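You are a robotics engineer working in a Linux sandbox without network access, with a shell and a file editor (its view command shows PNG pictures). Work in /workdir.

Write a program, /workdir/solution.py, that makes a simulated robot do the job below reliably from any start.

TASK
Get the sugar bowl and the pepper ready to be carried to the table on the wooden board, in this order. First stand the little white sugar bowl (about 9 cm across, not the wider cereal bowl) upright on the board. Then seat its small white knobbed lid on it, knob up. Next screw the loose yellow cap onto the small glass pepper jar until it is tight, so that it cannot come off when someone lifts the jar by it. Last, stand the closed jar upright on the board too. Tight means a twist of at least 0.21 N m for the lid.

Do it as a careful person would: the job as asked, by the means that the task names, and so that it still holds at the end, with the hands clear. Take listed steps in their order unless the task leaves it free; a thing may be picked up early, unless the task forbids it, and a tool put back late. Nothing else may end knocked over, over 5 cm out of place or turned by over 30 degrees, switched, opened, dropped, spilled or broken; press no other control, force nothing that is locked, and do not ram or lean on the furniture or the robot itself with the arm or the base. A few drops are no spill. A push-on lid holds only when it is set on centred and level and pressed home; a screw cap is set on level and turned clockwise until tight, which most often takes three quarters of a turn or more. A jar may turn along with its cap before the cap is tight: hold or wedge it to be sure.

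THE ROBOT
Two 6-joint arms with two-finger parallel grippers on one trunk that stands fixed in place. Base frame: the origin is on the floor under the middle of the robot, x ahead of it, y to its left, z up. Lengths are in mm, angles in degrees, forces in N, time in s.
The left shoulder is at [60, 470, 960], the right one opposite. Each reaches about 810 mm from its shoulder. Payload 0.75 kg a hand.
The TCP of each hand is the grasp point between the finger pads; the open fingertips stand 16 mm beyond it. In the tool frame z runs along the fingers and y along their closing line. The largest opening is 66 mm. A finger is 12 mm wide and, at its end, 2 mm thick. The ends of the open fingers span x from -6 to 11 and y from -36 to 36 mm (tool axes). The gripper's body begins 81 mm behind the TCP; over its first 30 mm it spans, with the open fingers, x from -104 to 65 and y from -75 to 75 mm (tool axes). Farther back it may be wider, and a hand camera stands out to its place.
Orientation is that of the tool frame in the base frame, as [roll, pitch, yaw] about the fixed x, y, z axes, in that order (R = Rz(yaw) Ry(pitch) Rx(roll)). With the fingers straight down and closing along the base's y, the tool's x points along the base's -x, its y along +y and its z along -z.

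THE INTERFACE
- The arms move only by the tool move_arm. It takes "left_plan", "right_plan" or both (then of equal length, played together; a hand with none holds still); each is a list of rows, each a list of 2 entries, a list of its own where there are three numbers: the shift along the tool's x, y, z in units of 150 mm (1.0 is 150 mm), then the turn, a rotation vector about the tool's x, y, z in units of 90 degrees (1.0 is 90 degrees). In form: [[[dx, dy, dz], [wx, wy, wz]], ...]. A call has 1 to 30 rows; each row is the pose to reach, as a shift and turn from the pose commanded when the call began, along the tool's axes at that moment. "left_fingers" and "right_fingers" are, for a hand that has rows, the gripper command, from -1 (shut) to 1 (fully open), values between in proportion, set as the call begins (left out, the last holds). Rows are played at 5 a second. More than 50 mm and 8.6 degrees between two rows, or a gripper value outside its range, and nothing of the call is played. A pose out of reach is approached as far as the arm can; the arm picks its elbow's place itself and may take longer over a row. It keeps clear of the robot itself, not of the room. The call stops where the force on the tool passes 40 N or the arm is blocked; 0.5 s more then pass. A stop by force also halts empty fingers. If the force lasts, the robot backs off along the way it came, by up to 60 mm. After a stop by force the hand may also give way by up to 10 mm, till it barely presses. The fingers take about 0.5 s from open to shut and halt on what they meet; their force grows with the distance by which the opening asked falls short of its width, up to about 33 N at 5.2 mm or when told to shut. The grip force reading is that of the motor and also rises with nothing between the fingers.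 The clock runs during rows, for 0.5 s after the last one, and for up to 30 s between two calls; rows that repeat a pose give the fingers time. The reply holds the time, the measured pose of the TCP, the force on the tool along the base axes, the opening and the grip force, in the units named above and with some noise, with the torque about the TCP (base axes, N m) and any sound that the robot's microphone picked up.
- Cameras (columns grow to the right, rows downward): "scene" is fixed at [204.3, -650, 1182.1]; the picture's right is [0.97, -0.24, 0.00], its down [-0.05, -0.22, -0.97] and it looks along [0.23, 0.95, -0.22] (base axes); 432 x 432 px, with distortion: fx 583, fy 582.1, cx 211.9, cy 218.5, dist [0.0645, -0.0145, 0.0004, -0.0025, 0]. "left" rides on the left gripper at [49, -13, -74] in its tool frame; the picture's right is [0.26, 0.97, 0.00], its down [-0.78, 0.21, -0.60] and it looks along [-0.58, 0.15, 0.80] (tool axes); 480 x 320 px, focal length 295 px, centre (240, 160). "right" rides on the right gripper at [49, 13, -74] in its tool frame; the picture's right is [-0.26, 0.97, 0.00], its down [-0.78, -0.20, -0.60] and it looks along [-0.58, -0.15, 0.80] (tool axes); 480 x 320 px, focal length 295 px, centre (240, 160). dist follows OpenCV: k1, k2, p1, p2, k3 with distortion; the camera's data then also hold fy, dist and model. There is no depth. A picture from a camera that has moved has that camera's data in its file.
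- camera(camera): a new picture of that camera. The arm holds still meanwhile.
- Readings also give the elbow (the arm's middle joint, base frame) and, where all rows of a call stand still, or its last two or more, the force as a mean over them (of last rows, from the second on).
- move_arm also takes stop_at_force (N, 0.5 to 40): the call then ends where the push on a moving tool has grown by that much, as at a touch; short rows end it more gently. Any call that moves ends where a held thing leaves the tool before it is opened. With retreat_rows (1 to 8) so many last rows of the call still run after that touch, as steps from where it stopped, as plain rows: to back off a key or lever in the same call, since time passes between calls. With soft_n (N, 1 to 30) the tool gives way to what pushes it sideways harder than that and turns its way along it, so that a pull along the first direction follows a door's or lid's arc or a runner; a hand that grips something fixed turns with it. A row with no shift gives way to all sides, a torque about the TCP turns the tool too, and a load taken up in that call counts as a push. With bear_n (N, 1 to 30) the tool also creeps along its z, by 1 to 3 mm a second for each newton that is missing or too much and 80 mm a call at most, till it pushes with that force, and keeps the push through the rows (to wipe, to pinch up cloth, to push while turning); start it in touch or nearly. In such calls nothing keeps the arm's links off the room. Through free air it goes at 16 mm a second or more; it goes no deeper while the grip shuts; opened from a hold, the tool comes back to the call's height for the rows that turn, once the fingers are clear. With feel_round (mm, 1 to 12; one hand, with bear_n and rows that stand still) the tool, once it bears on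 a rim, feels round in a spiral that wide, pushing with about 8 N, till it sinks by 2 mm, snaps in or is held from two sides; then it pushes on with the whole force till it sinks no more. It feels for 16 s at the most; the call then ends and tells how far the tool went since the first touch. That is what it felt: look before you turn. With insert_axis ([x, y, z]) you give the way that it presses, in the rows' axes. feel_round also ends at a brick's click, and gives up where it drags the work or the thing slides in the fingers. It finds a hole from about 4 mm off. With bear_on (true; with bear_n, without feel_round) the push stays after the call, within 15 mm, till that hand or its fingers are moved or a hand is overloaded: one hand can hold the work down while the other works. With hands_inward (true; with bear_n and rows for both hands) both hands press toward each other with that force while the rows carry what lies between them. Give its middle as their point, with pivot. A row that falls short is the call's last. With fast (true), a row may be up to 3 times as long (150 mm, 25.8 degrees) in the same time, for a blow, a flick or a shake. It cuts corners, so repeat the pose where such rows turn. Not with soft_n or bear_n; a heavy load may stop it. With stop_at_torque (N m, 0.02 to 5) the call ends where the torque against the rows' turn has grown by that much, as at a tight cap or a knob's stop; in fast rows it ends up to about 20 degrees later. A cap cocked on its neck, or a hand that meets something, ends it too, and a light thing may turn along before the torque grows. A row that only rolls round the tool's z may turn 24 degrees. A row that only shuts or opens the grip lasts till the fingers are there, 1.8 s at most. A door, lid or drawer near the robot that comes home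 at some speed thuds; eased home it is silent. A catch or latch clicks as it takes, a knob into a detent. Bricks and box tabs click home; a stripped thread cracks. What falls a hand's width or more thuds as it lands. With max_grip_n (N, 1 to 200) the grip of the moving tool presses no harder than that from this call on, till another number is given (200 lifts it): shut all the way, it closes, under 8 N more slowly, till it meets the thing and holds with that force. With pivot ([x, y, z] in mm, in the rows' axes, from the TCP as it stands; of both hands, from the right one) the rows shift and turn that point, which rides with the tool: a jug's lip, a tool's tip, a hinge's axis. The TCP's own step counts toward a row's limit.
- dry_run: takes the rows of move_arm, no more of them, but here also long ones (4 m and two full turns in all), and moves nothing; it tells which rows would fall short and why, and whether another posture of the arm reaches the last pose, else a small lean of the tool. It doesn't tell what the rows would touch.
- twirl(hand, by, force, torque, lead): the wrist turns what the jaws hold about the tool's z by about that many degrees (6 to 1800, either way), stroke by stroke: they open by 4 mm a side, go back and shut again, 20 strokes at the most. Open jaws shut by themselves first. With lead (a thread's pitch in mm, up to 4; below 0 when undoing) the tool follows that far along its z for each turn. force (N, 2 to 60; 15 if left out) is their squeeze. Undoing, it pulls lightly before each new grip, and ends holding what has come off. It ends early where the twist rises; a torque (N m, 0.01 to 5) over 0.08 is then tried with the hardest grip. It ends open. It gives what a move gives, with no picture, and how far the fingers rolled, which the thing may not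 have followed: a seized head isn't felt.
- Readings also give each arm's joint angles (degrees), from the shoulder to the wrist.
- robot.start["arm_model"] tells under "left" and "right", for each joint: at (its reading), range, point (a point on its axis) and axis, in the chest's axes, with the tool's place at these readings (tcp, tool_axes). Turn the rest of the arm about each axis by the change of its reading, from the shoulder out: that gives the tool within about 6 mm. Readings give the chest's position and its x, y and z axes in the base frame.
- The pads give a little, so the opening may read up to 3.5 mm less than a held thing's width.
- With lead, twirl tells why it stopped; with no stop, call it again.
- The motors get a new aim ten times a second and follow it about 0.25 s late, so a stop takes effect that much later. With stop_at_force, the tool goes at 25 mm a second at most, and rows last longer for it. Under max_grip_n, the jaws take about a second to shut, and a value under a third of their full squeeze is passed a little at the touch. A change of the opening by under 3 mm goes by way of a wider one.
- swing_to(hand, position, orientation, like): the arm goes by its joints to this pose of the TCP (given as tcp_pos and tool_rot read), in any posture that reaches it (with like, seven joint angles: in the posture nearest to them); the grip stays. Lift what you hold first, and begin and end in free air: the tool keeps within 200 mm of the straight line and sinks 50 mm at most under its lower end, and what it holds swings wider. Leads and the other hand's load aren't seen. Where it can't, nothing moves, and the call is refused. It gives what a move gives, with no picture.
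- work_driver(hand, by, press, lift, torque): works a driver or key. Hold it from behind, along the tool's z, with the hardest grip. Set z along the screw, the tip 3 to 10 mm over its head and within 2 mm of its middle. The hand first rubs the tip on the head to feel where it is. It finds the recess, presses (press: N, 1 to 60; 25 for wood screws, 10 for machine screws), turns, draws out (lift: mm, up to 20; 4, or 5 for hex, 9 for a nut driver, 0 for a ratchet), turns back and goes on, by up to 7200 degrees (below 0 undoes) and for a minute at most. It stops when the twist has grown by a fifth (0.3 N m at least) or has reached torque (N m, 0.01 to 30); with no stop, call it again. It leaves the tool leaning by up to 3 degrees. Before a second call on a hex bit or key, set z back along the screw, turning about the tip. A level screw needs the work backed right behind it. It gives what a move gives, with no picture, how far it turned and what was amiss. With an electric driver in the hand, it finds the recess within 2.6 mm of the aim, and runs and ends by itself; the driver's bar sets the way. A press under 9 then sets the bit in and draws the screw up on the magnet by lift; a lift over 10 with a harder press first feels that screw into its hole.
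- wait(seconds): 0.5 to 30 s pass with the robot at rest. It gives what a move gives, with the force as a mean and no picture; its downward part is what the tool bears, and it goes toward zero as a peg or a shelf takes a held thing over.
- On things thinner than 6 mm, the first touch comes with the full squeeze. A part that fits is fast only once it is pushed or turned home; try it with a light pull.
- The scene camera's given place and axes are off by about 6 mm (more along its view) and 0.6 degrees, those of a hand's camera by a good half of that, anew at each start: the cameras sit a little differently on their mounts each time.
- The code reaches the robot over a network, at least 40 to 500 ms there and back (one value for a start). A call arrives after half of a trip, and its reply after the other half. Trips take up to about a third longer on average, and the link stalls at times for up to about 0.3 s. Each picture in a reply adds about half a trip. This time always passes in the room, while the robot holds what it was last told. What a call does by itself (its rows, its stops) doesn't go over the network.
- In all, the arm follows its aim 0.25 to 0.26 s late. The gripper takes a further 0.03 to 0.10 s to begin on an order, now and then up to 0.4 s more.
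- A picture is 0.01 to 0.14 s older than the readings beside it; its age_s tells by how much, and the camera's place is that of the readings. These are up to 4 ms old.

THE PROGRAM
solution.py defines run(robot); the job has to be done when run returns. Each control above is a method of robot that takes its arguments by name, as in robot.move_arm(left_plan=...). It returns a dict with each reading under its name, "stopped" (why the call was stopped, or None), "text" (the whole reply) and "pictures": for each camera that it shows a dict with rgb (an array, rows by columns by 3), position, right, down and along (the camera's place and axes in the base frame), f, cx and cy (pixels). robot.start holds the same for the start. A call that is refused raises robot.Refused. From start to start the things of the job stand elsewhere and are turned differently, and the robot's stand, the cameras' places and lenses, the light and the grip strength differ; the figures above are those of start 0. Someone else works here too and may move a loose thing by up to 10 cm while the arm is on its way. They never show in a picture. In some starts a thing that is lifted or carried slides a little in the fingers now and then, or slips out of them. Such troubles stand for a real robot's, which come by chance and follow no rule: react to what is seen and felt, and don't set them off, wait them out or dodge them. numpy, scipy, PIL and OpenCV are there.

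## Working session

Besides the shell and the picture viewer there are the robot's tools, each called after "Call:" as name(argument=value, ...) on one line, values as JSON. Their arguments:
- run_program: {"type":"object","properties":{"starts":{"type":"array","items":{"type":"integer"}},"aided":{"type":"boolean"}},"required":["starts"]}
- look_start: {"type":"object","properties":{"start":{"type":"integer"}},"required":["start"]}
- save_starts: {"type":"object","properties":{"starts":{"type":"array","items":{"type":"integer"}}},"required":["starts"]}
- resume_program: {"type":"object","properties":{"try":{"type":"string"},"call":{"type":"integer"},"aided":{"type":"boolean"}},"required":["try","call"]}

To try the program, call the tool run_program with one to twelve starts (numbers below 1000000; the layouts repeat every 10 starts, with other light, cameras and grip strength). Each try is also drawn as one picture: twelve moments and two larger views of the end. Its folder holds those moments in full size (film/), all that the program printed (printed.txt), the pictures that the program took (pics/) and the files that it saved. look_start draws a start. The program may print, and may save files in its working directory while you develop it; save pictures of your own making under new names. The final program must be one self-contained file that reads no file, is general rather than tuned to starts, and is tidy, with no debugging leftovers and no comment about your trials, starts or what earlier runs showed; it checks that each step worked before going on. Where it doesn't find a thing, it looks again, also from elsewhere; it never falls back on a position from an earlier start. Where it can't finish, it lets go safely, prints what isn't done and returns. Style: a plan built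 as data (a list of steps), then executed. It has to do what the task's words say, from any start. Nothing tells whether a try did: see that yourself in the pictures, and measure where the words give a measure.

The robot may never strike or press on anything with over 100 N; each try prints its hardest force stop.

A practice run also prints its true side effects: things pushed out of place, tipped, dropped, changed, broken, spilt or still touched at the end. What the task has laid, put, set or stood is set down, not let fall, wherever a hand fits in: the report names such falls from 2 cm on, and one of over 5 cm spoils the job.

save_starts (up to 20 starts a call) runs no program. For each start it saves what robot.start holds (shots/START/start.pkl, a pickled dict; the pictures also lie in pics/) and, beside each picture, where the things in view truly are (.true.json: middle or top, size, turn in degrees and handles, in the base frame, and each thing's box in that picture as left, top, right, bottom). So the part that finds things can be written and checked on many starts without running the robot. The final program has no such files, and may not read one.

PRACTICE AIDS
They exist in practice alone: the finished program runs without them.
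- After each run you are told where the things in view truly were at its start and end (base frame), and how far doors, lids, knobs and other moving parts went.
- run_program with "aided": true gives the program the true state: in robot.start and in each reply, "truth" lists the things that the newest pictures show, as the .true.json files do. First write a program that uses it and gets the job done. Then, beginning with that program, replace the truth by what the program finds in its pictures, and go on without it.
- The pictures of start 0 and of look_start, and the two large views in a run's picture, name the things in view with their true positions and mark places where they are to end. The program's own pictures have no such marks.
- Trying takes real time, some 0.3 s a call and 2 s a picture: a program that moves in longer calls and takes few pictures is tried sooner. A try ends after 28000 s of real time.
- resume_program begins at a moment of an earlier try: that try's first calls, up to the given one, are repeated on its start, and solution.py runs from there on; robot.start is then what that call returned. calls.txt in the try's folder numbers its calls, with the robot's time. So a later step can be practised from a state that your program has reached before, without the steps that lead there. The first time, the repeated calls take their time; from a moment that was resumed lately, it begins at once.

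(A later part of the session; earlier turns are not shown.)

```bash
cd /workdir && sed -n 1,480p solution.py
```

```text
"""Put the sugar bowl, its lid and the closed pepper jar on the wooden board.

The hand cameras are first calibrated on the counter's speckle, which gives the true pose of each hand.
The things are then found by fitting their outlines in several pictures, and PLAN is carried out step by step.
Lengths are in mm and angles in degrees, in the base frame.
"""
from dataclasses import dataclass, replace
from functools import cached_property
from itertools import cycle, islice, product

import cv2
import numpy as np
from scipy.ndimage import gaussian_filter1d
from scipy.optimize import least_squares
from scipy.spatial.transform import Rotation

UP = np.array([0.0, 0.0, 1.0])


class Trouble(Exception):
    """Something didn't go as planned."""


# ---------------------------------------------------------------- geometry

def turn(vector):
    return Rotation.from_rotvec(vector, degrees=True).as_matrix()


def turn_vector(matrix):
    return Rotation.from_matrix(matrix).as_rotvec(degrees=True)


def tool_axes(heading, tilt=0.0, roll=0.0):
    """Fingers down, swung out by `tilt` toward `heading`, then rolled about themselves."""
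    return Rotation.from_euler("ZYZ", [heading, 180 - tilt, roll], degrees=True).as_matrix()


def direction(heading):
    return np.array([np.cos(np.radians(heading)), np.sin(np.radians(heading)), 0.0])


def lean(axis):
    """The angle between an axis and the vertical."""
    return np.degrees(np.arccos(np.clip(axis[2], -1, 1)))


def span(a, b):
    """The level distance between two points."""
    return np.linalg.norm(np.asarray(a)[..., :2] - np.asarray(b)[..., :2], axis=-1)


def at_height(point, z):
    return np.array([point[0], point[1], z], float)


# ---------------------------------------------------------------- arms

JOINTS = [0, 1, 3, 4, 5, 6]
SLACK = np.array([0.1, 0.5, 0.3, 0.08, 0.2, 0.15])     # how far each joint trails its command
LEAST_ELBOW = 48                                       # a straighter arm reads its own friction as a push
FULL_OPENING = 66.0
HAND_LENGTH = 200.0                                    # from the wrist to the TCP
PRESSING = 20                                          # N; friction alone doesn't read as such an upward force


class Arm:
    """One arm: its kinematics, its calibration and its moves, all in true poses."""

    def __init__(self, robot, name):
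        self.robot, self.name = robot, name
        start = robot.start
        model, chest = start["arm_model"][name], np.array(start["chest position"])
        axes = np.array(model["axis"])[JOINTS]
        self.axes = axes / np.linalg.norm(axes, axis=1, keepdims=True)
        self.points = np.array(model["point"])[JOINTS] + chest
        self.home = np.array(model["at"])[JOINTS]
        self.limits = np.array(model["range"])[JOINTS]
        self.home_tcp = np.array(model["tcp"]) + chest
        self.home_axes = Rotation.from_matrix(np.array(model["tool_axes"]).T).as_matrix()
        self.shoulder = self.points[1]
        self.side = np.sign(self.shoulder[1])
        self.errors = np.zeros(12)      # six joint offsets, then the shift and turn of the camera on its mount
        self.trail = np.zeros(6)        # commanded minus measured joint angles
        self.read(start)
        tcp, tool = self.forward(self.joints)[:2]
        picture = start["pictures"][name]
        camera = Rotation.from_matrix(np.array([picture[k] for k in ("right", "down", "along")]).T).as_matrix()
        self.mount = tool.T @ (picture["position"] - tcp), tool.T @ camera

    def forward(self, joints):
        """The TCP, the tool's axes and the Jacobian at these joint angles."""
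        rotation, shift, axes, points = np.eye(3), np.zeros(3), [], []
        for step, axis, point in zip(turn(self.axes * (joints - self.home)[:, None]), self.axes, self.points):
            axes.append(rotation @ axis)
            points.append(rotation @ point + shift)
            shift = shift + rotation @ (point - step @ point)
            rotation = rotation @ step
        tcp = rotation @ self.home_tcp + shift
        jacobian = np.vstack([np.radians(np.cross(axes, tcp - np.array(points))).T, np.transpose(axes)])
        return tcp, rotation @ self.home_axes, jacobian

    def inverse(self, tcp, tool, seed):
        """The joint angles near `seed` for a pose, and what is left of the pose's error."""
        joints = np.array(seed, float)
        for _ in range(40):
            here, axes, jacobian = self.forward(joints)
            miss = np.r_[tcp - here, turn_vector(tool @ axes.T)]
            if np.abs(miss).max() < 0.01:
                break
            step = np.linalg.solve(jacobian.T @ jacobian + 0.003 * np.eye(6), jacobian.T @ miss)
            joints += step * min(1.0, 20 / np.abs(step).max())
        return joints, np.abs(miss).max()

    def posture(self, tcp, tool):
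        """Motor angles that put the tool truly at this pose with joints to spare, or None."""
        waist = -self.side * self.heading(tcp)
        for wrist in (70, -40):
            joints, miss = self.inverse(tcp, tool, [waist, 20, 80, 0, wrist, 0])
            joints[5] = (joints[5] + 180) % 360 - 180
            inside = np.all((joints > self.limits[:, 0] + 5) & (joints < self.limits[:, 1] - 5))
            if miss < 0.1 and inside and joints[2] >= LEAST_ELBOW and abs(joints[3]) < 80:
                return joints - self.errors[:6]
        return None

    def heading(self, point):
        return np.degrees(np.arctan2(point[1] - self.shoulder[1], point[0] - self.shoulder[0]))

    def facing(self, point, tilt=0.0, roll=0.0):
        """Tool axes at `point` that lie in the arm's own plane."""
        return tool_axes(self.heading(point), tilt, roll)

    def read(self, reply):
        tool = Rotation.from_euler("xyz", reply[self.name + "_tool_rot"], degrees=True).as_matrix()
        seed = np.array(reply[self.name + "_joint angles"])[JOINTS]
        self.joints = self.inverse(np.array(reply[self.name + "_tcp_pos"]), tool, seed)[0]
        self.width = reply[self.name + "_width"]
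        self.force = np.array(reply[self.name + "_wrist_force"])
        self.twist = reply[self.name + "_ft_torque"] @ tool[:, 2]

    def pose(self, joints=None):
        """The true TCP and tool axes at these motor angles (by default the present ones)."""
        return self.forward((self.joints if joints is None else joints) + self.errors[:6])[:2]

    def camera_pose(self, joints, errors):
        tcp, tool = self.forward(joints + errors[:6])[:2]
        return tcp + tool @ (self.mount[0] + errors[6:9]), tool @ turn(errors[9:]) @ self.mount[1]

    def call(self, control, **arguments):
        reply = getattr(self.robot, control)(**arguments)
        self.read(reply)
        return reply

    def check(self, reply):
        if reply["stopped"]:
            raise Trouble(f"the {self.name} hand was {reply['stopped'].split(';')[0]}")

    def notice(self, reply):
        """Read where the arm has been pushed to while its command stood."""
        command = self.joints + self.trail
        self.read(reply)
        self.trail = command - self.joints

    def presses(self):
        return self.force[2] > PRESSING

    def slack(self, joints):
        """The least and the most by which a command may lead each joint; the shoulder's grows with its lever."""
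        tcp, tool = self.forward(joints)[:2]
        least = -SLACK
        least[1] = 0.2 - 0.004 * max(span(tcp - HAND_LENGTH * tool[:, 2], self.shoulder), 200)
        return least, SLACK

    def play(self, path, rest=1, **options):
        """Pass through a list of motor angles, with each joint's slack taken up in the way that it goes."""
        origin, axes = self.forward(self.joints + self.trail)[:2]
        before, trail, rows = self.joints, self.trail, []
        for joints in path:
            least, most = self.slack(joints)
            going = np.abs(joints - before) > 0.05
            trail = np.where(going, np.where(joints > before, most, least), np.clip(trail, least, most))
            before = np.where(going, joints, before)
            tcp, tool = self.forward(before + trail)[:2]
            rows.append([list(axes.T @ (tcp - origin) / 150), list(turn_vector(axes.T @ tool) / 90)])
        rows += rows[-1:] * min(rest, 30 - len(rows))
        start = self.joints
        reply = self.call("move_arm", **{self.name + "_plan": rows}, **options)
        self.trail = np.clip(before + trail - self.joints, least, most)
        if going[1] and abs(self.joints[1] - start[1]) > 0.1:
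            self.trail[1] = trail[1]
        if reply["stopped"]:
            self.trail = np.zeros(6)
        return reply

    def follow(self, path):
        """Play a path of any length; a stop on the way is trouble."""
        for first in range(0, len(path), 28):
            self.check(self.play(path[first:first + 28]))

    def line(self, tcp, tool, step):
        """Motor angles along the straight way to a true pose, easing in and out."""
        origin, axes = self.pose()
        swing = turn_vector(tool @ axes.T)
        count = int(np.ceil(1.3 * max(np.linalg.norm(tcp - origin) / step, np.linalg.norm(swing) / 5, 0.1)))
        joints, path = self.joints + self.errors[:6], []
        for share in ease(count):
            joints, miss = self.inverse(origin + share * (tcp - origin), turn(share * swing) @ axes, joints)
            if miss > 1:
                raise Trouble(f"the way of the {self.name} hand leads out of its reach")
            path.append(joints - self.errors[:6])
        return path

    def through(self, poses, step):
        """Motor angles along a way through some true poses, at an even pace."""
        poses = [self.pose()] + poses
        corners, joints = [], self.joints + self.errors[:6]
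        for tcp, tool in poses:
            joints, miss = self.inverse(tcp, tool, joints)
            if miss > 1:
                raise Trouble(f"the way of the {self.name} hand leads out of its reach")
            corners.append(joints - self.errors[:6])
        rows = np.cumsum([0] + [max(np.linalg.norm(b[0] - a[0]) / step, np.linalg.norm(turn_vector(b[1] @ a[1].T)) / 4)
                                for a, b in zip(poses, poses[1:])])
        stations = rows[-1] * ease(int(1.3 * rows[-1]) + 1)
        return list(np.transpose([np.interp(stations, rows, angles) for angles in np.transpose(corners)]))

    def go(self, tcp, tool=None, step=25, within=None):
        """Move straight to a true pose; with `within`, correct until the TCP is that near or the hand presses."""
        tool = self.pose()[1] if tool is None else tool
        self.follow(self.line(tcp, tool, step))
        for _ in range(8 if within else 0):
            here, axes = self.pose()
            miss = max(span(here, tcp), abs(here[2] - tcp[2]), np.linalg.norm(turn_vector(tool @ axes.T)) / 2)
            if miss <= within or self.presses() and tcp[2] < here[2]:
                break
            self.follow(self.line(tcp, tool, step))

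    def lift(self, height, step=25):
        self.go(self.pose()[0] + height * UP, step=step, within=2.5)

    def sink(self, depth):
        """Go down a little by the shoulder alone, so that the joints' friction can't lead the tool aside."""
        angle = -depth / self.forward(self.joints)[2][2, 1]
        self.follow([self.joints + [0, share * angle, 0, 0, 0, 0] for share in ease(int(depth / 2.5) + 1)])

    def roll(self, angle, **options):
        """Turn the wrist alone; a positive angle is clockwise as the hand sees it."""
        shares = np.linspace(0, 1, int(abs(angle) / 7) + 2)[1:]
        return self.play([self.joints + [0, 0, 0, 0, 0, share * angle] for share in shares], **options)

    def swing(self, tcp, tool):
        """Go by the joints to a true pose, through free air."""
        goal = self.posture(tcp, tool)
        if goal is None:
            raise Trouble(f"the {self.name} hand can't reach {np.round(tcp)}")
        if min(goal[4], self.joints[4]) < 12 and max(goal[4], self.joints[4]) > -12:
            place, axes = self.forward(goal)[:2]        # rows could flip the wrist where it passes straight
            reply = self.call("swing_to", hand=self.name, position=list(place), like=list(np.insert(goal, 2, 0)),
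                              orientation=list(Rotation.from_matrix(axes).as_euler("xyz", degrees=True)))
            self.trail = np.clip(self.trail + goal - self.joints, *self.slack(goal))
            self.check(reply)
            return
        poses = [self.pose(self.joints + share * (goal - self.joints)) for share in np.linspace(0, 1, 6)]
        pace = max(max(np.linalg.norm(b[0] - a[0]) / 30, np.linalg.norm(turn_vector(b[1] @ a[1].T)) / 7)
                   for a, b in zip(poses, poses[1:]))
        self.follow([self.joints + share * (goal - self.joints) for share in ease(int(np.ceil(1.3 * 5 * pace)) + 1)])

    def fingers(self, opening, force=200):
        """Set the opening (0 grips, with at most `force`) and give the opening reached."""
        options = {self.name + "_fingers": 2 * opening / FULL_OPENING - 1, "max_grip_n": force}
        self.call("move_arm", **{self.name + "_plan": [[[0, 0, 0], [0, 0, 0]]] * 5}, **options)
        return self.width


def ease(count):
    """Shares of a way for `count` rows; no row goes over 1.3 times as far as the mean one."""
    share = np.arange(1, count + 1) / count
    return share - 0.29 * np.sin(2 * np.pi * share) / (2 * np.pi)


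# ---------------------------------------------------------------- pictures and calibration

COUNTER_GUESS = 850.0
MAP_ORIGIN, MAP_SIZE = np.array([200, -480]), (520, 1080)      # the counter from above, 1 mm a pixel
PATCH = 11
FINGER = np.array([*product((-3, 8), (0, 2), [17]), *product((-26, 21), (6, 27), [-45])])       # its corners
FINGER_BASE = np.array([*product((-20, 23), (4, 28), (-37, -66))])
ERROR_SPREAD = np.r_[np.tile([0.8, 0.2, 0.2, 2, 2, 3, 3.5, 3.5, 3.5, 0.35, 0.35, 0.35], 2), 3]


class View:
    """A picture of a hand's camera with the camera's true pose."""

    def __init__(self, arm, picture):
        self.arm, self.joints, self.opening, self.rgb = arm, arm.joints, arm.width, picture["rgb"]
        f, cx, cy = picture["f"], picture["cx"] - 0.5, picture["cy"] - 0.5
        self.lens = np.array([[f, 0, cx], [0, f, cy], [0, 0, 1]])
        self.place(arm.errors)
        colour = self.rgb.astype(np.float32)
        self.grey = np.log(colour.mean(2) + 10)
        soft = cv2.blur(colour, (7, 7))
        pale = (soft.mean(2) > 60) & (soft.min(2) > 0.73 * soft.max(2))
        self.pale = cv2.erode(pale.astype(np.uint8), np.ones((5, 5), np.uint8))

    def place(self, errors):
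        self.position, self.axes = self.arm.camera_pose(self.joints, errors)

    def project(self, points):
        local = (points - self.position) @ self.axes @ self.lens.T
        return local[..., :2] / np.maximum(local[..., 2:], 1.0)

    def sample(self, image, points):
        """The values of an image of this view at a list or a table of points."""
        pixels = self.project(points).astype(np.float32)
        table = pixels.reshape(-1, *pixels.shape[-2:])
        return cv2.remap(image, table, None, cv2.INTER_LINEAR).reshape(pixels.shape[:-1])

    def onto(self, pixels, z):
        """Where the rays of these pixels meet the level plane at height z."""
        rays = np.c_[pixels, np.ones(len(pixels))] @ np.linalg.inv(self.lens).T @ self.axes.T
        return self.position + rays * (z - self.position[2]) / rays[:, 2:]

    @cached_property
    def clear(self):
        """Where the hand's own fingers don't hide the room."""
        tcp, tool = self.arm.pose(self.joints)
        fingers = np.zeros(self.grey.shape, np.uint8)
        for side, part in product((-1, 1), (FINGER, FINGER_BASE)):
            corners = tcp + (part + [0, self.opening / 2, 0]) * [1, side, 1] @ tool.T
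            cv2.fillConvexPoly(fingers, cv2.convexHull(self.project(corners).astype(np.int32)), 1)
        return (cv2.dilate(fingers, np.ones((9, 9), np.uint8)) == 0).astype(np.float32)

    @cached_property
    def colour(self):
        """The picture with the counter's grey made 1."""
        counter = self.rgb[(self.pale > 0) & (self.clear > 0)]
        return blurred(self.rgb / np.float32(np.median(counter, 0) if len(counter) > 500 else 150), 0.7)

    @cached_property
    def cues(self):
        """How much each pixel looks like each material, from 0 to 1."""
        red, green, blue = self.colour.transpose(2, 0, 1)
        light, warm = self.colour.mean(2), (red - blue) / (red + 0.05)
        spots = cv2.morphologyEx(blurred(self.grey, 0.6), cv2.MORPH_BLACKHAT, np.ones((5, 5), np.uint8))
        spots = cv2.medianBlur(cv2.blur(spots, (5, 5)), 5)
        spots = spots / np.median(np.r_[spots[(self.pale > 0) & (self.clear > 0)], 0.02])
        yellow = ramp((green - blue) / (red + 0.05), 0.42, 0.55) * ramp(warm, 0.55, 0.7) * ramp(light, 0.2, 0.35)
        neutral = ramp(np.abs(warm), 0.2, 0.12) * ramp(light, 0.35, 0.6)
        brown = ramp(warm, 0.22, 0.34) * ramp(light, 0.35, 0.5) * ramp(green / (red + 0.05), 0.4, 0.5)
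        return {"yellow": yellow, "stone": neutral * ramp(spots, 0.4, 0.7), "china": neutral * ramp(spots, 0.75, 0.35),
                "wood": brown * (1 - yellow), "pepper": np.maximum(ramp(light, 0.65, 0.4), ramp(spots, 2.5, 5))}

    def from_above(self, image, z, reach=2.2):
        """An image of this view laid onto the map at height z, and where it is known."""
        corner = np.r_[MAP_ORIGIN, z] - self.position
        warp = self.lens @ self.axes.T @ np.c_[np.eye(3)[:, :2], corner]
        x, y = np.ogrid[:MAP_SIZE[0], :MAP_SIZE[1]]
        near = np.hypot(x + corner[0], y + corner[1]) < -reach * corner[2]
        ahead = warp[2, 0] * x + warp[2, 1] * y + warp[2, 2] > 30
        flags = cv2.INTER_LINEAR | cv2.WARP_INVERSE_MAP
        inside = cv2.warpPerspective(np.ones(image.shape[:2], np.float32), warp, MAP_SIZE, flags=flags) > 0.99
        return cv2.warpPerspective(image, warp, MAP_SIZE, flags=flags), inside & (near & ahead).T

    def speckle(self, z):
        """The counter's speckle from above, and where whole patches of it show."""
        blur = max(0.3, 0.5 * self.lens[0, 0] / (self.position[2] - z))
        layers, known = self.from_above(np.dstack([blurred(self.grey, blur), self.pale]), z)
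        mask = (known & (layers[..., 1] > 0.99)).astype(np.float32)
        fine = blurred(layers[..., 0], 0.8)
        coarse = blurred(fine * mask, 4) / (blurred(mask, 4) + 1e-6)
        return (fine - coarse) * mask, cv2.erode(mask, np.ones((2 * PATCH + 1,) * 2, np.uint8), borderValue=0) > 0


def blurred(image, width):
    return cv2.GaussianBlur(image, (0, 0), width)


def ramp(value, none, full):
    return np.clip((value - none) / (full - none), 0, 1)


def peak_offset(before, peak, after):
    return (before - after) / (2 * (before + after - 2 * peak) - 1e-9)


def match_speckle(first, second, radius):
    """Pairs of map points that show the same speckle in two views from above, or None."""
    both, edge = first[1] & second[1], PATCH + radius + 1
    both[:edge] = both[-edge:] = both[:, :edge] = both[:, -edge:] = False
    step = int(max(7, np.sqrt(both.sum() / 70)))
    pairs = []
    for y, x in np.argwhere(both[::step, ::step]) * step:
        patch, field = (image[y - r:y + r + 1, x - r:x + r + 1]
                        for image, r in ((first[0], PATCH), (second[0], PATCH + radius)))
        likeness = cv2.matchTemplate(field, patch, cv2.TM_CCOEFF_NORMED)
        _, best, _, (i, j) = cv2.minMaxLoc(likeness)
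        if best > 0.55 and 0 < min(i, j) and max(i, j) < 2 * radius:
            pairs.append([[x, y], [x + i - radius + peak_offset(*likeness[j, i - 1:i + 2]),
                                   y + j - radius + peak_offset(*likeness[j - 1:j + 2, i])]])
    if len(pairs) < 12:
        return None
    pairs = np.array(pairs, float)
    agree = cv2.findHomography(pairs[:, 0], pairs[:, 1], cv2.RANSAC, 1.5 if radius > 5 else 0.7)[1]
    return pairs[agree.ravel() > 0] + MAP_ORIGIN if agree is not None and agree.sum() >= 12 else None


def calibrate(arms, views, counter):
    """Fit the arms' errors and the counter's height so that all views agree on the speckle.

    Gives the height and the typical disagreement in pixels."""
    def apply(values):
        for arm, errors in zip(arms, values[:24].reshape(2, 12)):
            arm.errors = errors.copy()
        for view in views:
            view.place(view.arm.errors)
        return COUNTER_GUESS + values[24]

    def disagreement(values):
        z = apply(values)
        return [(b.project(a.onto(in_a, z)) - in_b).ravel() for a, b, in_a, in_b in matches]

    def cost(values):
        misses = np.concatenate(disagreement(values))
        weight = np.sqrt(6 * len(views) / len(misses)) / 0.3       # a view's points share its reading's noise
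        return np.r_[weight * misses / np.sqrt(1 + np.abs(misses) / 0.7), values / ERROR_SPREAD]

    values = np.r_[arms[0].errors, arms[1].errors, counter - COUNTER_GUESS]
    for radius in (36, 12, 3):
        z = apply(values)
        speckles, matches = [view.speckle(z) for view in views], []
        for i, j in zip(*np.triu_indices(len(views), 1)):
            pairs = match_speckle(speckles[i], speckles[j], radius)
            if pairs is not None:
                points = np.dstack([pairs, np.full(pairs.shape[:2], z)])
                matches.append((views[i], views[j], views[i].project(points[:, 0]), views[j].project(points[:, 1])))
        if not all(any(view.arm is arm for pair in matches for view in pair[:2]) for arm in arms):
            return counter, np.inf
        values = least_squares(cost, values, x_scale=ERROR_SPREAD, max_nfev=12).x
    return apply(values), np.median(np.abs(np.concatenate(disagreement(values))))


# ---------------------------------------------------------------- finding things

class Shape:
    """A round thing, from the (radius, height) corners of its section and the material of some discs in it.

    It counts as seen where the share `least_match` of its outline shows."""

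    def __init__(self, name, material, least_match, discs, corners):
        self.name, self.material, self.discs, self.least_match = name, material, discs, least_match
        corners = np.array(corners, float)
        self.radius, self.height = corners.max(0)
        along = np.r_[0, np.cumsum(np.linalg.norm(np.diff(corners, axis=0), axis=1))]
        stations = np.arange(0, along[-1], 0.5)
        r, z = (gaussian_filter1d(np.interp(stations, along, values), 1, mode="nearest") for values in corners.T)
        slope = np.arctan2(-np.gradient(r), np.gradient(z))[:, None]
        angle = np.radians(np.arange(0, 361, 3))
        ring = np.stack([np.cos(angle), np.sin(angle), 0 * angle], -1)
        self.points = r[:, None, None] * ring + z[:, None, None] * UP
        self.normals = np.cos(slope)[..., None] * ring + np.sin(slope)[..., None] * UP
        self.solid = cv2.fillPoly(np.zeros((440, 440), np.uint8), [np.round(4 * np.c_[r, z + 1]).astype(np.int32)], 1)

    def outline(self, eye):
        """The points and normals of the edges that show from `eye`, all in the shape's own axes."""
        surface = np.concatenate([self.points, self.normals], -1)
        facing = np.sum(self.normals * (eye - self.points), -1)
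        found = []
        for a, b in ((np.s_[:-1], np.s_[1:]), (np.s_[:, :-1], np.s_[:, 1:])):
            turns = facing[a] * facing[b] < 0
            share = (facing[a][turns] / (facing[a][turns] - facing[b][turns]))[:, None]
            found.append(surface[a][turns] * (1 - share) + surface[b][turns] * share)
        found = np.vstack(found)
        found = found[np.unique(np.round(found[:, :3] / 2.5), axis=0, return_index=True)[1]]
        points, normals = found[:, :3], found[:, 3:]
        rays = (eye - points) / np.linalg.norm(eye - points, axis=1, keepdims=True)
        way = (points + 0.5 * normals)[:, None] + rays[:, None] * np.arange(1, 100, 1.5)[:, None]
        cells = np.clip(np.round(4 * np.array([way[..., 2] + 1, span(way, [0, 0])])).astype(int), 0, 439)
        shows = ~self.solid[cells[0], cells[1]].any(1)
        return points[shows], normals[shows]
```

```bash
cd /workdir && sed -n 481,900p solution.py
```

```text
BOWL = Shape(
    "sugar bowl", "china", least_match=0.35, discs=[(44.5, 36), (39, 62.5), (34, 62.5)],
    corners=[(0, 0), (27, 0), (29, 4), (36, 12), (42, 22), (44.5, 33), (43.5, 42), (40.5, 51), (37.6, 57), (38.5, 60),
             (39, 62.5), (38, 64.3), (36.5, 65), (35, 64.3), (34, 62.5), (33.5, 58), (36.5, 50), (40.5, 33), (38, 23),
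             (25, 7), (0, 6)])
LID = Shape(
    "sugar bowl's lid", "china", least_match=0.55, discs=[(39.2, 8.5), (9.7, 31.5)],
    corners=[(0, 0), (32, 0), (32, 7), (38.5, 7), (39.2, 8.5), (38.5, 10), (26, 14.5), (9, 18), (5.3, 21), (5.3, 25),
             (8.5, 28), (9.7, 31.5), (8.3, 34.5), (5, 35.7), (0, 36)])
JAR = Shape(
    "pepper jar", "pepper", least_match=0.3, discs=[(21.5, 68), (17, 90), (16, 99)],
    corners=[(0, 0), (21.5, 0), (21.5, 72), (20, 77), (17, 81), (17, 96), (16, 100), (13.7, 100), (13.7, 74.5),
             (19.5, 66), (19.5, 60), (0, 60)])
CAP = Shape(
    "yellow cap", "yellow", least_match=0.42, discs=[(19.3, 17), (19.3, 3)],
    corners=[(0, 0), (19.3, 0), (19.3, 17), (18.3, 18), (0, 18)])
CLOSED_JAR = Shape(
    "closed pepper jar", "pepper", least_match=0.28, discs=[(21.5, 68)],
    corners=[(0, 0), (21.5, 0), (21.5, 70), (20, 75), (17, 79), (17, 85.5), (19.3, 85.5), (19.3, 102.5), (18.3, 103.5),
             (0, 103.5)])
CEREAL_BOWL = Shape(
    "cereal bowl", "china", least_match=0.33, discs=[(75, 67), (71, 67)],
    corners=[(0, 0), (35, 0), (58, 22), (70, 45), (75, 67), (73, 68), (71, 66), (66, 45), (54, 24), (32, 6), (0, 5)])
JARS = (JAR, CLOSED_JAR)


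@dataclass
class Pose:
    """Where a round thing is: the middle of its foot, its axis, and the share of its outline that was seen there."""
    foot: np.ndarray
    axis: np.ndarray
    match: float = 0.0

    def at(self, height):
        return self.foot + height * self.axis

    def axes(self):
        across = np.cross(self.axis, [1.0, 0, 0])
        across /= np.linalg.norm(across)
        return np.c_[np.cross(across, self.axis), across, self.axis]


def edge_evidence(view, shape, pose, pivot, reach):
    """For each point of the outline: how edge-like the picture is across it, every half pixel up to `reach`
    on both sides, and how far the point moves across for a shift or a tilt of the shape."""
    axes = pose.axes()
    points, normals = shape.outline((view.position - pose.foot) @ axes)
    points, normals = pose.foot + points @ axes.T, normals @ axes.T
    if not len(points):
        return np.zeros((0, 4 * reach + 1)), np.zeros((0, 5))
    pixels = view.project(points)
    along = view.project(points + 0.1 * np.cross(normals, points - view.position) / 100) - pixels
    along /= np.linalg.norm(along, axis=1, keepdims=True) + 1e-9
    across = along @ [[0, 1], [-1, 0]]
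    moves = list(np.eye(3)) + [np.radians(np.cross(axis, points - pivot)) for axis in np.eye(3)[:2]]
    rates = np.transpose([np.sum((view.project(points + move) - pixels) * across, 1) for move in moves])
    grid = (pixels[:, None, None] + across[:, None, None] * np.arange(-reach - 1, reach + 1.1, 0.5)[:, None, None]
            + along[:, None, None] * np.arange(-3.0, 4, 1.5)[:, None]).astype(np.float32)
    layers = np.dstack([np.log(view.colour + 0.1), view.clear])
    strips = cv2.remap(layers, grid.reshape(len(grid), -1, 2), None, cv2.INTER_LINEAR)
    strips = strips.reshape(*grid.shape[:3], 4).mean(2)
    known = np.minimum(strips[:, 4:, 3], strips[:, :-4, 3]) > 0.99
    step = np.linalg.norm(strips[:, 4:, :3] - strips[:, :-4, :3], axis=-1)
    strength = step / (step + 0.2)
    usual = np.sum(strength * known, 1, keepdims=True) / np.maximum(known.sum(1, keepdims=True), 1)
    keep = known[:, 2 * reach] & ((points - view.position) @ view.axes[:, 2] > 20)
    return ((strength - usual) * known)[keep], rates[keep]


def fit(shape, views, pose, spread, pivot=0.0):
    """The pose near `pose` whose outline lies best on the views' edges.

    `spread` tells how far it may be off: along x, y, z and tilted about x and y, round its axis' point at `pivot`."""
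    spread, random, moved = np.array(spread, float), np.random.default_rng(0), np.zeros(5)
    for reach, scale in ((24, 1.0), (8, 0.3), (8, 0.1)):
        centre = pose.at(pivot)
        evidence, rates = map(np.vstack, zip(*(edge_evidence(view, shape, pose, centre, reach) for view in views)))
        if len(rates) < 25:
            return Pose(pose.foot, pose.axis)
        rows, best, width = np.arange(len(rates)), np.zeros(5), scale * spread
        for blur in np.geomspace(6 * scale + 0.5, 0.5, 6):
            smooth = gaussian_filter1d(evidence, blur, axis=1)
            smooth[:, [0, -1]] = 0
            trials = best + width * random.normal(size=(400, 5))
            cells = np.clip(np.round(2 * (trials @ rates.T + reach)).astype(int), 0, 4 * reach)
            score = smooth[rows, cells].sum(1) - 0.3 * np.sum(((moved + trials) / (spread + 1e-9)) ** 2, 1)
            elite = trials[np.argsort(score)[-16:]]
            best, width = elite.mean(0), np.maximum(elite.std(0), 0.4 * width)
        moved += best
        axis = turn([*best[3:], 0]) @ pose.axis
        pose = Pose(centre + best[:3] - pivot * axis, axis)
    peaks = evidence.argmax(1) / 2 - reach - rates @ best
    return Pose(pose.foot, pose.axis, np.sum((np.abs(peaks) < 1.5) & (evidence.max(1) > 0.08)) / max(len(peaks), 80))


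def shows_jar(view, pose):
    """Whether a view from the side has dark pepper at the jar's place, and a glinting neck or the cap over it."""
    near = np.degrees(np.arctan2(*(view.position - pose.foot)[1::-1]))
    front = np.array([direction(near + angle) for angle in range(-50, 51, 5)])
    detail = cv2.blur(np.abs(blurred(view.grey, 0.8) - blurred(view.grey, 2.5)), (5, 5))
    bands = ((21, range(57, 67), view.colour.mean(2) < 0.57),
             (16, range(80, 99, 2), (detail > 0.02) | (view.cues["yellow"] > 0.5)))
    for radius, heights, looks_right in bands:
        band = np.array([pose.at(height) + radius * front for height in heights])
        share = view.sample(looks_right * view.clear, band).mean()
        if share < 0.42:
            return False
    return True


def track(shape, pose, before, after):
    """Where the pattern of a held thing has slid from `pose` in the view `before` to the same hand's view `after`.

    It may slide between the fingers and swing about their closing line."""
    tcp, tool = before.arm.pose(before.joints)
    points, normals = (part[::3].reshape(-1, 3) @ pose.axes().T for part in (shape.points, shape.normals))
    points += pose.foot
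    rays = (before.position - points) / np.linalg.norm(before.position - points, axis=1, keepdims=True)
    points = points[(np.sum(rays * normals, 1) > 0.25) & (before.sample(before.clear, points) > 0.99)]

    def moved(points, motions):
        swings = turn(motions[:, 2:] * tool[:, 1])
        return tcp + (points - tcp) @ swings.transpose(0, 2, 1) + (motions[:, :2] @ tool.T[::2])[:, None]

    random, best, width = np.random.default_rng(0), np.zeros(3), np.array([8.0, 6, 12])
    for blur in np.geomspace(6, 1.5, 6):
        first, second = (blurred(view.grey, blur) - blurred(view.grey, 3 * blur) for view in (before, after))
        motions = best + width * random.normal(size=(400, 3))
        known, seen = before.sample(first, points), before.sample(second * after.clear, moved(points, motions))
        likeness = seen @ known / (np.linalg.norm(seen, axis=1) * np.linalg.norm(known) + 1e-9)
        elite = motions[np.argsort(likeness)[-16:]]
        best, width = elite.mean(0), np.maximum(elite.std(0), 0.4 * width)
    foot, top = moved(np.array([pose.foot, pose.at(1)]), best[None])[0]
    return Pose(foot, top - foot, likeness.max())


def summed_map(views, z, material):
    """Layers of the map at height z, summed over the views: the material, two for the edges' direction, and a count."""
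    total = 0
    for view in views:
        layers = np.dstack([view.cues[material], np.log(view.colour[..., 2] + 0.1), view.clear])
        layers, known = view.from_above(layers.astype(np.float32), z)
        known = cv2.erode((known & (layers[..., 2] > 0.99)).astype(np.float32), np.ones((5, 5), np.uint8))
        gx, gy = (cv2.Sobel(blurred(layers[..., 1], 0.8), -1, *order, scale=1 / 8) for order in ((1, 0), (0, 1)))
        size = gx * gx + gy * gy + 0.03 ** 2
        total += np.dstack([layers[..., 0], (gx * gx - gy * gy) / size, 2 * gx * gy / size, known]) * known[..., None]
    return total


def likely_places(shape, views, level, area, count=2):
    """The places in an area at which the views best show the shape's circles, filled with its material."""
    def mean(layer, kernel, size):
        return cv2.filter2D(layer, -1, kernel) / (cv2.filter2D(seen, -1, size) + 0.5 * size.sum())

    y, x = np.mgrid[-80:81, -80:81].astype(np.float32)
    distance, angle, filled, edged = np.hypot(x, y), np.arctan2(y, x), 0, 0
    for radius, height in shape.discs:
        material, even, odd, seen = summed_map(views, level + height, shape.material).transpose(2, 0, 1)
        disc, ring = (distance < radius).astype(np.float32), np.exp(-(distance - radius) ** 2 / 3)
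        filled += mean(material, disc, disc)
        edged += mean(even, ring * np.cos(2 * angle), ring) + mean(odd, ring * np.sin(2 * angle), ring)
    score, places = filled * edged * area, []
    for _ in range(count):
        place = cv2.minMaxLoc(score)[3]
        places.append(np.r_[place + MAP_ORIGIN, level])
        cv2.circle(score, place, 12, 0, -1)
    return places


def extent(views, material, z):
    """The part of the map covered by the largest level surface of a material at height z."""
    cue, _, _, seen = summed_map(views, z, material).transpose(2, 0, 1)
    mask = (cv2.blur(cue, (9, 9)) > 0.6 * cv2.blur(seen, (9, 9)) + 0.1).astype(np.uint8)
    mask = cv2.morphologyEx(mask, cv2.MORPH_OPEN, np.ones((25, 25), np.uint8))
    outlines = cv2.findContours(mask, cv2.RETR_EXTERNAL, cv2.CHAIN_APPROX_SIMPLE)[0]
    surface = np.zeros_like(mask)
    if outlines:
        cv2.fillConvexPoly(surface, cv2.convexHull(max(outlines, key=cv2.contourArea)), 1)
    return surface > 0


# ---------------------------------------------------------------- handling

BOARD_THICKNESS = 22
WORKING_DEPTH = 270     # from the counter's front edge; other things stand behind that
MARGIN = 16             # what hands and loads keep sideways from other things
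LEG = 14                # how many centimetres a thing is carried between two looks at it
MOST_TILT = 87          # a hand that is tilted more would land on its camera
SLIDES, SWINGS = (0, 6, 12), (0, -15, 15, -35, 35)      # by which a thing may move in the fingers
MAP = np.dstack(np.meshgrid(*(MAP_ORIGIN[i] + np.arange(MAP_SIZE[i]) for i in range(2))))


def box(xs, ys, zs):
    edges = (np.linspace(*ends, int(np.ptp(ends) / 15) + 2) for ends in (xs, ys, zs))
    return np.stack(np.meshgrid(*edges), -1).reshape(-1, 3)


BODY = np.vstack([box((35, 65), (-35, 35), (-95, -62)), box((-25, 35), (-75, 75), (-110, -81)),
                  box((-110, -25), (-25, 25), (-120, -94)), box((-35, 35), (-40, 40), (-230, -125))])


def hand_points(opening):
    """Points all over the hand, in the tool's axes."""
    finger = np.vstack([FINGER[:4] + share * (FINGER[4:] - FINGER[:4]) for share in np.linspace(0, 1.6, 9)])
    return np.vstack([BODY] + [(finger + [0, opening / 2, 0]) * [1, side, 1] for side in (-1, 1)])


OPEN_HAND = hand_points(FULL_OPENING)


@dataclass(frozen=True)
class Grip:
    """A way to pinch and carry a thing."""
    height: float       # of the pinch over the thing's foot
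    offsets: tuple      # of the pinch from the thing's axis, along the closing line
    pad: tuple          # the place of the pinch in the tool's axes
    tilts: tuple        # of the hand, the best first
    swivels: tuple      # of the hand out of the arm's plane, the best first
    opening: float      # on the way in and out
    widths: tuple       # between which the fingers halt on it
    clearance: float    # under it on the way
    pace: float         # on the way, in mm a row
    blur: float = 0.0   # a slide that seems smaller than this isn't believed


SOME_SWIVELS = (0, 15, -15, 30, -30, 45, -45)
ALL_SWIVELS = SOME_SWIVELS + (60, -60, 90, -90, 120, -120)
RIM_GRIP = Grip(58, (-36.3, 36.3), (2.5, 0, 7), (15, 25, 35, 45, 52), SOME_SWIVELS, 30, (1, 12), 22, 10)
KNOB_GRIP = Grip(31.5, (0,), (2.5, 0, 7), (10, 20, 30, 40, 50, 60), SOME_SWIVELS, 44, (13, 21), 18, 10)
JAR_GRIP = Grip(62, (0,), (2.5, 0, 5), (85, 75, 65, 55), SOME_SWIVELS, 66, (36, 45), 14, 5)
CAP_GRIP = Grip(11, (0,), (0, 0, 10), (0, 15, 30, 45), ALL_SWIVELS, 60, (33, 41), 14, 8, 2.5)
GRIPS = {BOWL: RIM_GRIP, LID: KNOB_GRIP, JAR: JAR_GRIP, CLOSED_JAR: JAR_GRIP, CAP: CAP_GRIP}


def look_up(layer, points):
    """A map's values under some points."""
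    cells = np.clip(np.round(points[..., :2] - MAP_ORIGIN), 0, np.array(MAP_SIZE) - 1).astype(int)
    return layer[cells[..., 1], cells[..., 0]]


def headroom(terrain, points):
    """How far the points could sink before one of them touches the terrain."""
    return np.min(points[..., 2] - look_up(terrain, points), axis=-1)


def inset(area):
    """How far each point of the map lies inside an area."""
    return cv2.distanceTransform(area.astype(np.uint8), cv2.DIST_L2, 5)


class Counter:
    """What is known of the counter: its height and front edge, the board's area on the map and each thing's pose."""

    def __init__(self):
        self.level, self.front, self.board, self.poses, self.hands = COUNTER_GUESS, None, None, {}, []
        self.doubts = []        # the places at which a hand didn't see what it came for

    def working_area(self):
        return (MAP[..., 0] > self.front) & (MAP[..., 0] < self.front + WORKING_DEPTH) | self.board

    def surface(self, point):
        return self.level + BOARD_THICKNESS * float(look_up(self.board, point))

    def ceiling(self):
        """A height well over all the things."""
        return max([self.level + 140] + [pose.foot[2] + shape.height + 32 for shape, pose in self.poses.items()])

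    def heights(self, *ignored):
        """The height of the board and of the things at each point of the map."""
        heights = (self.level + BOARD_THICKNESS * self.board).astype(np.float32)
        for shape, pose in self.poses.items():
            if shape not in ignored:
                under = span(MAP, pose.foot) < shape.radius
                heights[under] = np.maximum(heights[under], pose.foot[2] + shape.height)
        return heights

    def terrain(self, hand, *ignored):
        """The height that a hand has to keep over each point of the map."""
        heights = self.heights(*ignored)
        for other in self.hands:
            if other is not hand and other.held:
                tcp, tool = other.pose()
                points = tcp + hand_points(other.width) @ tool.T
                cells = np.clip(np.round(points[:, :2] - MAP_ORIGIN), 0, np.array(MAP_SIZE) - 1).astype(int)
                np.maximum.at(heights, (cells[:, 1], cells[:, 0]), points[:, 2])
        return cv2.dilate(heights, cv2.getStructuringElement(cv2.MORPH_ELLIPSE, (2 * MARGIN + 1,) * 2))

    def spots(self, shape, on_board, cost):
        """The places at which a thing has room to stand, those of least `cost` first."""
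        level = self.level + BOARD_THICKNESS * on_board
        room = inset(self.working_area() & (np.abs(self.heights(shape) - level) < 1))
        places = MAP[::15, ::15][room[::15, ::15] > shape.radius + 30]
        return [at_height(place, level) for place in places[np.argsort(cost(places))]]


class Hand(Arm):
    """An arm that looks at, takes, carries and sets down the things on the counter."""

    def __init__(self, robot, name, counter):
        super().__init__(robot, name)
        self.counter = counter
        self.held = self.hold = None        # the shape in the fingers, and its pose in the tool's axes
        self.gap = None                     # between the fingers at the last look at it
        self.first_sight = None             # of a jar in the fingers: the view and its pose in it
        counter.hands.append(self)

    # -------- moving the empty hand

    def free_height(self, tool):
        """The TCP's height at which the whole hand is over everything."""
        return self.counter.ceiling() - (OPEN_HAND @ tool[2]).min()

    def above(self, tcp, tool, extra=0):
        """The point raised over everything, and drawn toward the shoulder as far as the arm needs it."""
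        tcp, back = at_height(tcp, max(tcp[2], self.free_height(tool) + extra)), -direction(self.heading(tcp))
        return next((tcp + d * back for d in range(0, 150, 10) if self.posture(tcp + d * back, tool) is not None), tcp)

    def rise(self, extra=0):
        tcp, tool = self.pose()
        if tcp[2] < self.free_height(tool) + extra - 8:
            self.go(self.above(tcp, tool, extra), step=30)

    def travel(self, tcp, tool):
        """Go over everything to a pose; the more the hand tilts on the way, the lower its fingers swing."""
        extra = 70 * (abs(lean(-tool[:, 2]) - lean(-self.pose()[1][:, 2])) / 90) ** 2
        self.rise(extra)
        high = self.above(tcp, tool, extra)
        self.swing(high, tool)
        if np.linalg.norm(high - tcp) > 5:
            self.go(tcp, tool)

    def park(self):
        tcp = np.array([280, 400 * self.side, self.counter.level + 250])
        if np.linalg.norm(self.pose()[0] - tcp) > 25:
            self.travel(tcp, self.facing(tcp))

    # -------- looking

    def look(self):
        return View(self, self.robot.camera(camera=self.name)["pictures"][self.name])

    def look_around(self, point):
        """Views of a point through the open fingers, from three sides; beside a busy hand, the fingers stay over it."""
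        views, crowded = [], any(hand.held for hand in self.counter.hands)
        for roll in (-55, 55, 0):
            for tilt in (0, 15, 30, 45, 60):
                tool = self.facing(point, tilt, roll)
                sight = UP * 100 if crowded else tool @ self.mount[0]
                tcp = point + sight * max((self.free_height(tool) - point[2]) / max(sight[2], 1), 0.3)
                if span(tcp, point) < 250 and self.posture(tcp, tool) is not None:
                    self.travel(tcp, tool)
                    views.append(self.look())
                    break
        if not views:
            raise Trouble(f"the {self.name} hand can't look at {np.round(point)}")
        return views

    # -------- taking

    def pinch(self, grip, point, tilt, swivel, offset):
        tool = tool_axes(self.heading(point) + swivel, tilt)
        return point + tool @ ([0, offset, 0] - np.array(grip.pad)), tool

    def pinches(self, grip, point, terrain):
        """The (tilt, swivel, offset) with which the hand can come in to a point and lift from it, the best first."""
        choices = sorted((i + j + k / 2, tilt, swivel, offset) for i, tilt in enumerate(grip.tilts)
                         for j, swivel in enumerate(grip.swivels) for k, offset in enumerate(grip.offsets))
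        way_in = np.vstack([hand_points(grip.opening) - [0, 0, back] for back in (0, 30, 60)])
        for _, *choice in choices:
            tcp, tool = self.pinch(grip, point, *choice)
            if headroom(terrain, tcp + way_in @ tool.T) > 1 and self.posture(tcp + 30 * UP, tool) is not None:
                yield choice

    def way(self, shape, grip, goals):
        """The first goal to which this hand can move a thing, the pinch for it and the swivel there; or None."""
        terrain = self.counter.terrain(self, shape)
        firsts = list(self.pinches(grip, self.counter.poses[shape].at(grip.height), terrain))
        for goal in islice(goals, 25 if firsts else 0):
            for first, last in product(firsts, self.pinches(grip, goal + grip.height * UP, terrain)):
                if first[::2] == last[::2]:
                    return goal, first, last[1]
        return None

    def confirm(self, shape, pose):
        """The pose of a thing in front of the fingers, which must still be at its place."""
        view = self.look()
        if shape in JARS:       # its glass shows too faintly from the side for a fit
            seen = pose if shows_jar(view, pose) else None
        else:
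            seen = fit(shape, [view], pose, [3, 3, 2, 0, 0])
            seen = seen if seen.match > shape.least_match else None
        found_again = any(span(pose.foot, place) < 5 for place in self.counter.doubts)
        if seen is None and not found_again:
            self.counter.doubts.append(pose.foot)
            raise Trouble(f"the {shape.name} isn't where it was")
        return seen or pose

    def take(self, shape, grip, pinch):
        """Look at a thing from close by, then pinch it."""
        pose = self.counter.poses[shape]
        tcp, tool = self.pinch(grip, pose.at(grip.height), *pinch)
        self.travel(tcp - 60 * tool[:, 2], tool)
        for back, opening in ((60, FULL_OPENING), (28, grip.opening)):
            self.go(tcp - back * tool[:, 2], tool, within=3)
            if abs(self.width - opening) > 3:
                self.fingers(opening)
            seen = self.confirm(shape, pose)
        tcp += seen.foot - pose.foot
        self.go(tcp, tool, step=8, within=1.5)
        self.hold_at(seen)
        self.held = shape
        self.gap = self.fingers(0)
        if not grip.widths[0] < self.width < grip.widths[1]:
            self.let_go()
            raise Trouble(f"the {self.name} hand missed the {shape.name}")
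        if shape in JARS:
            self.first_sight = self.look(), self.load()

    # -------- carrying
```

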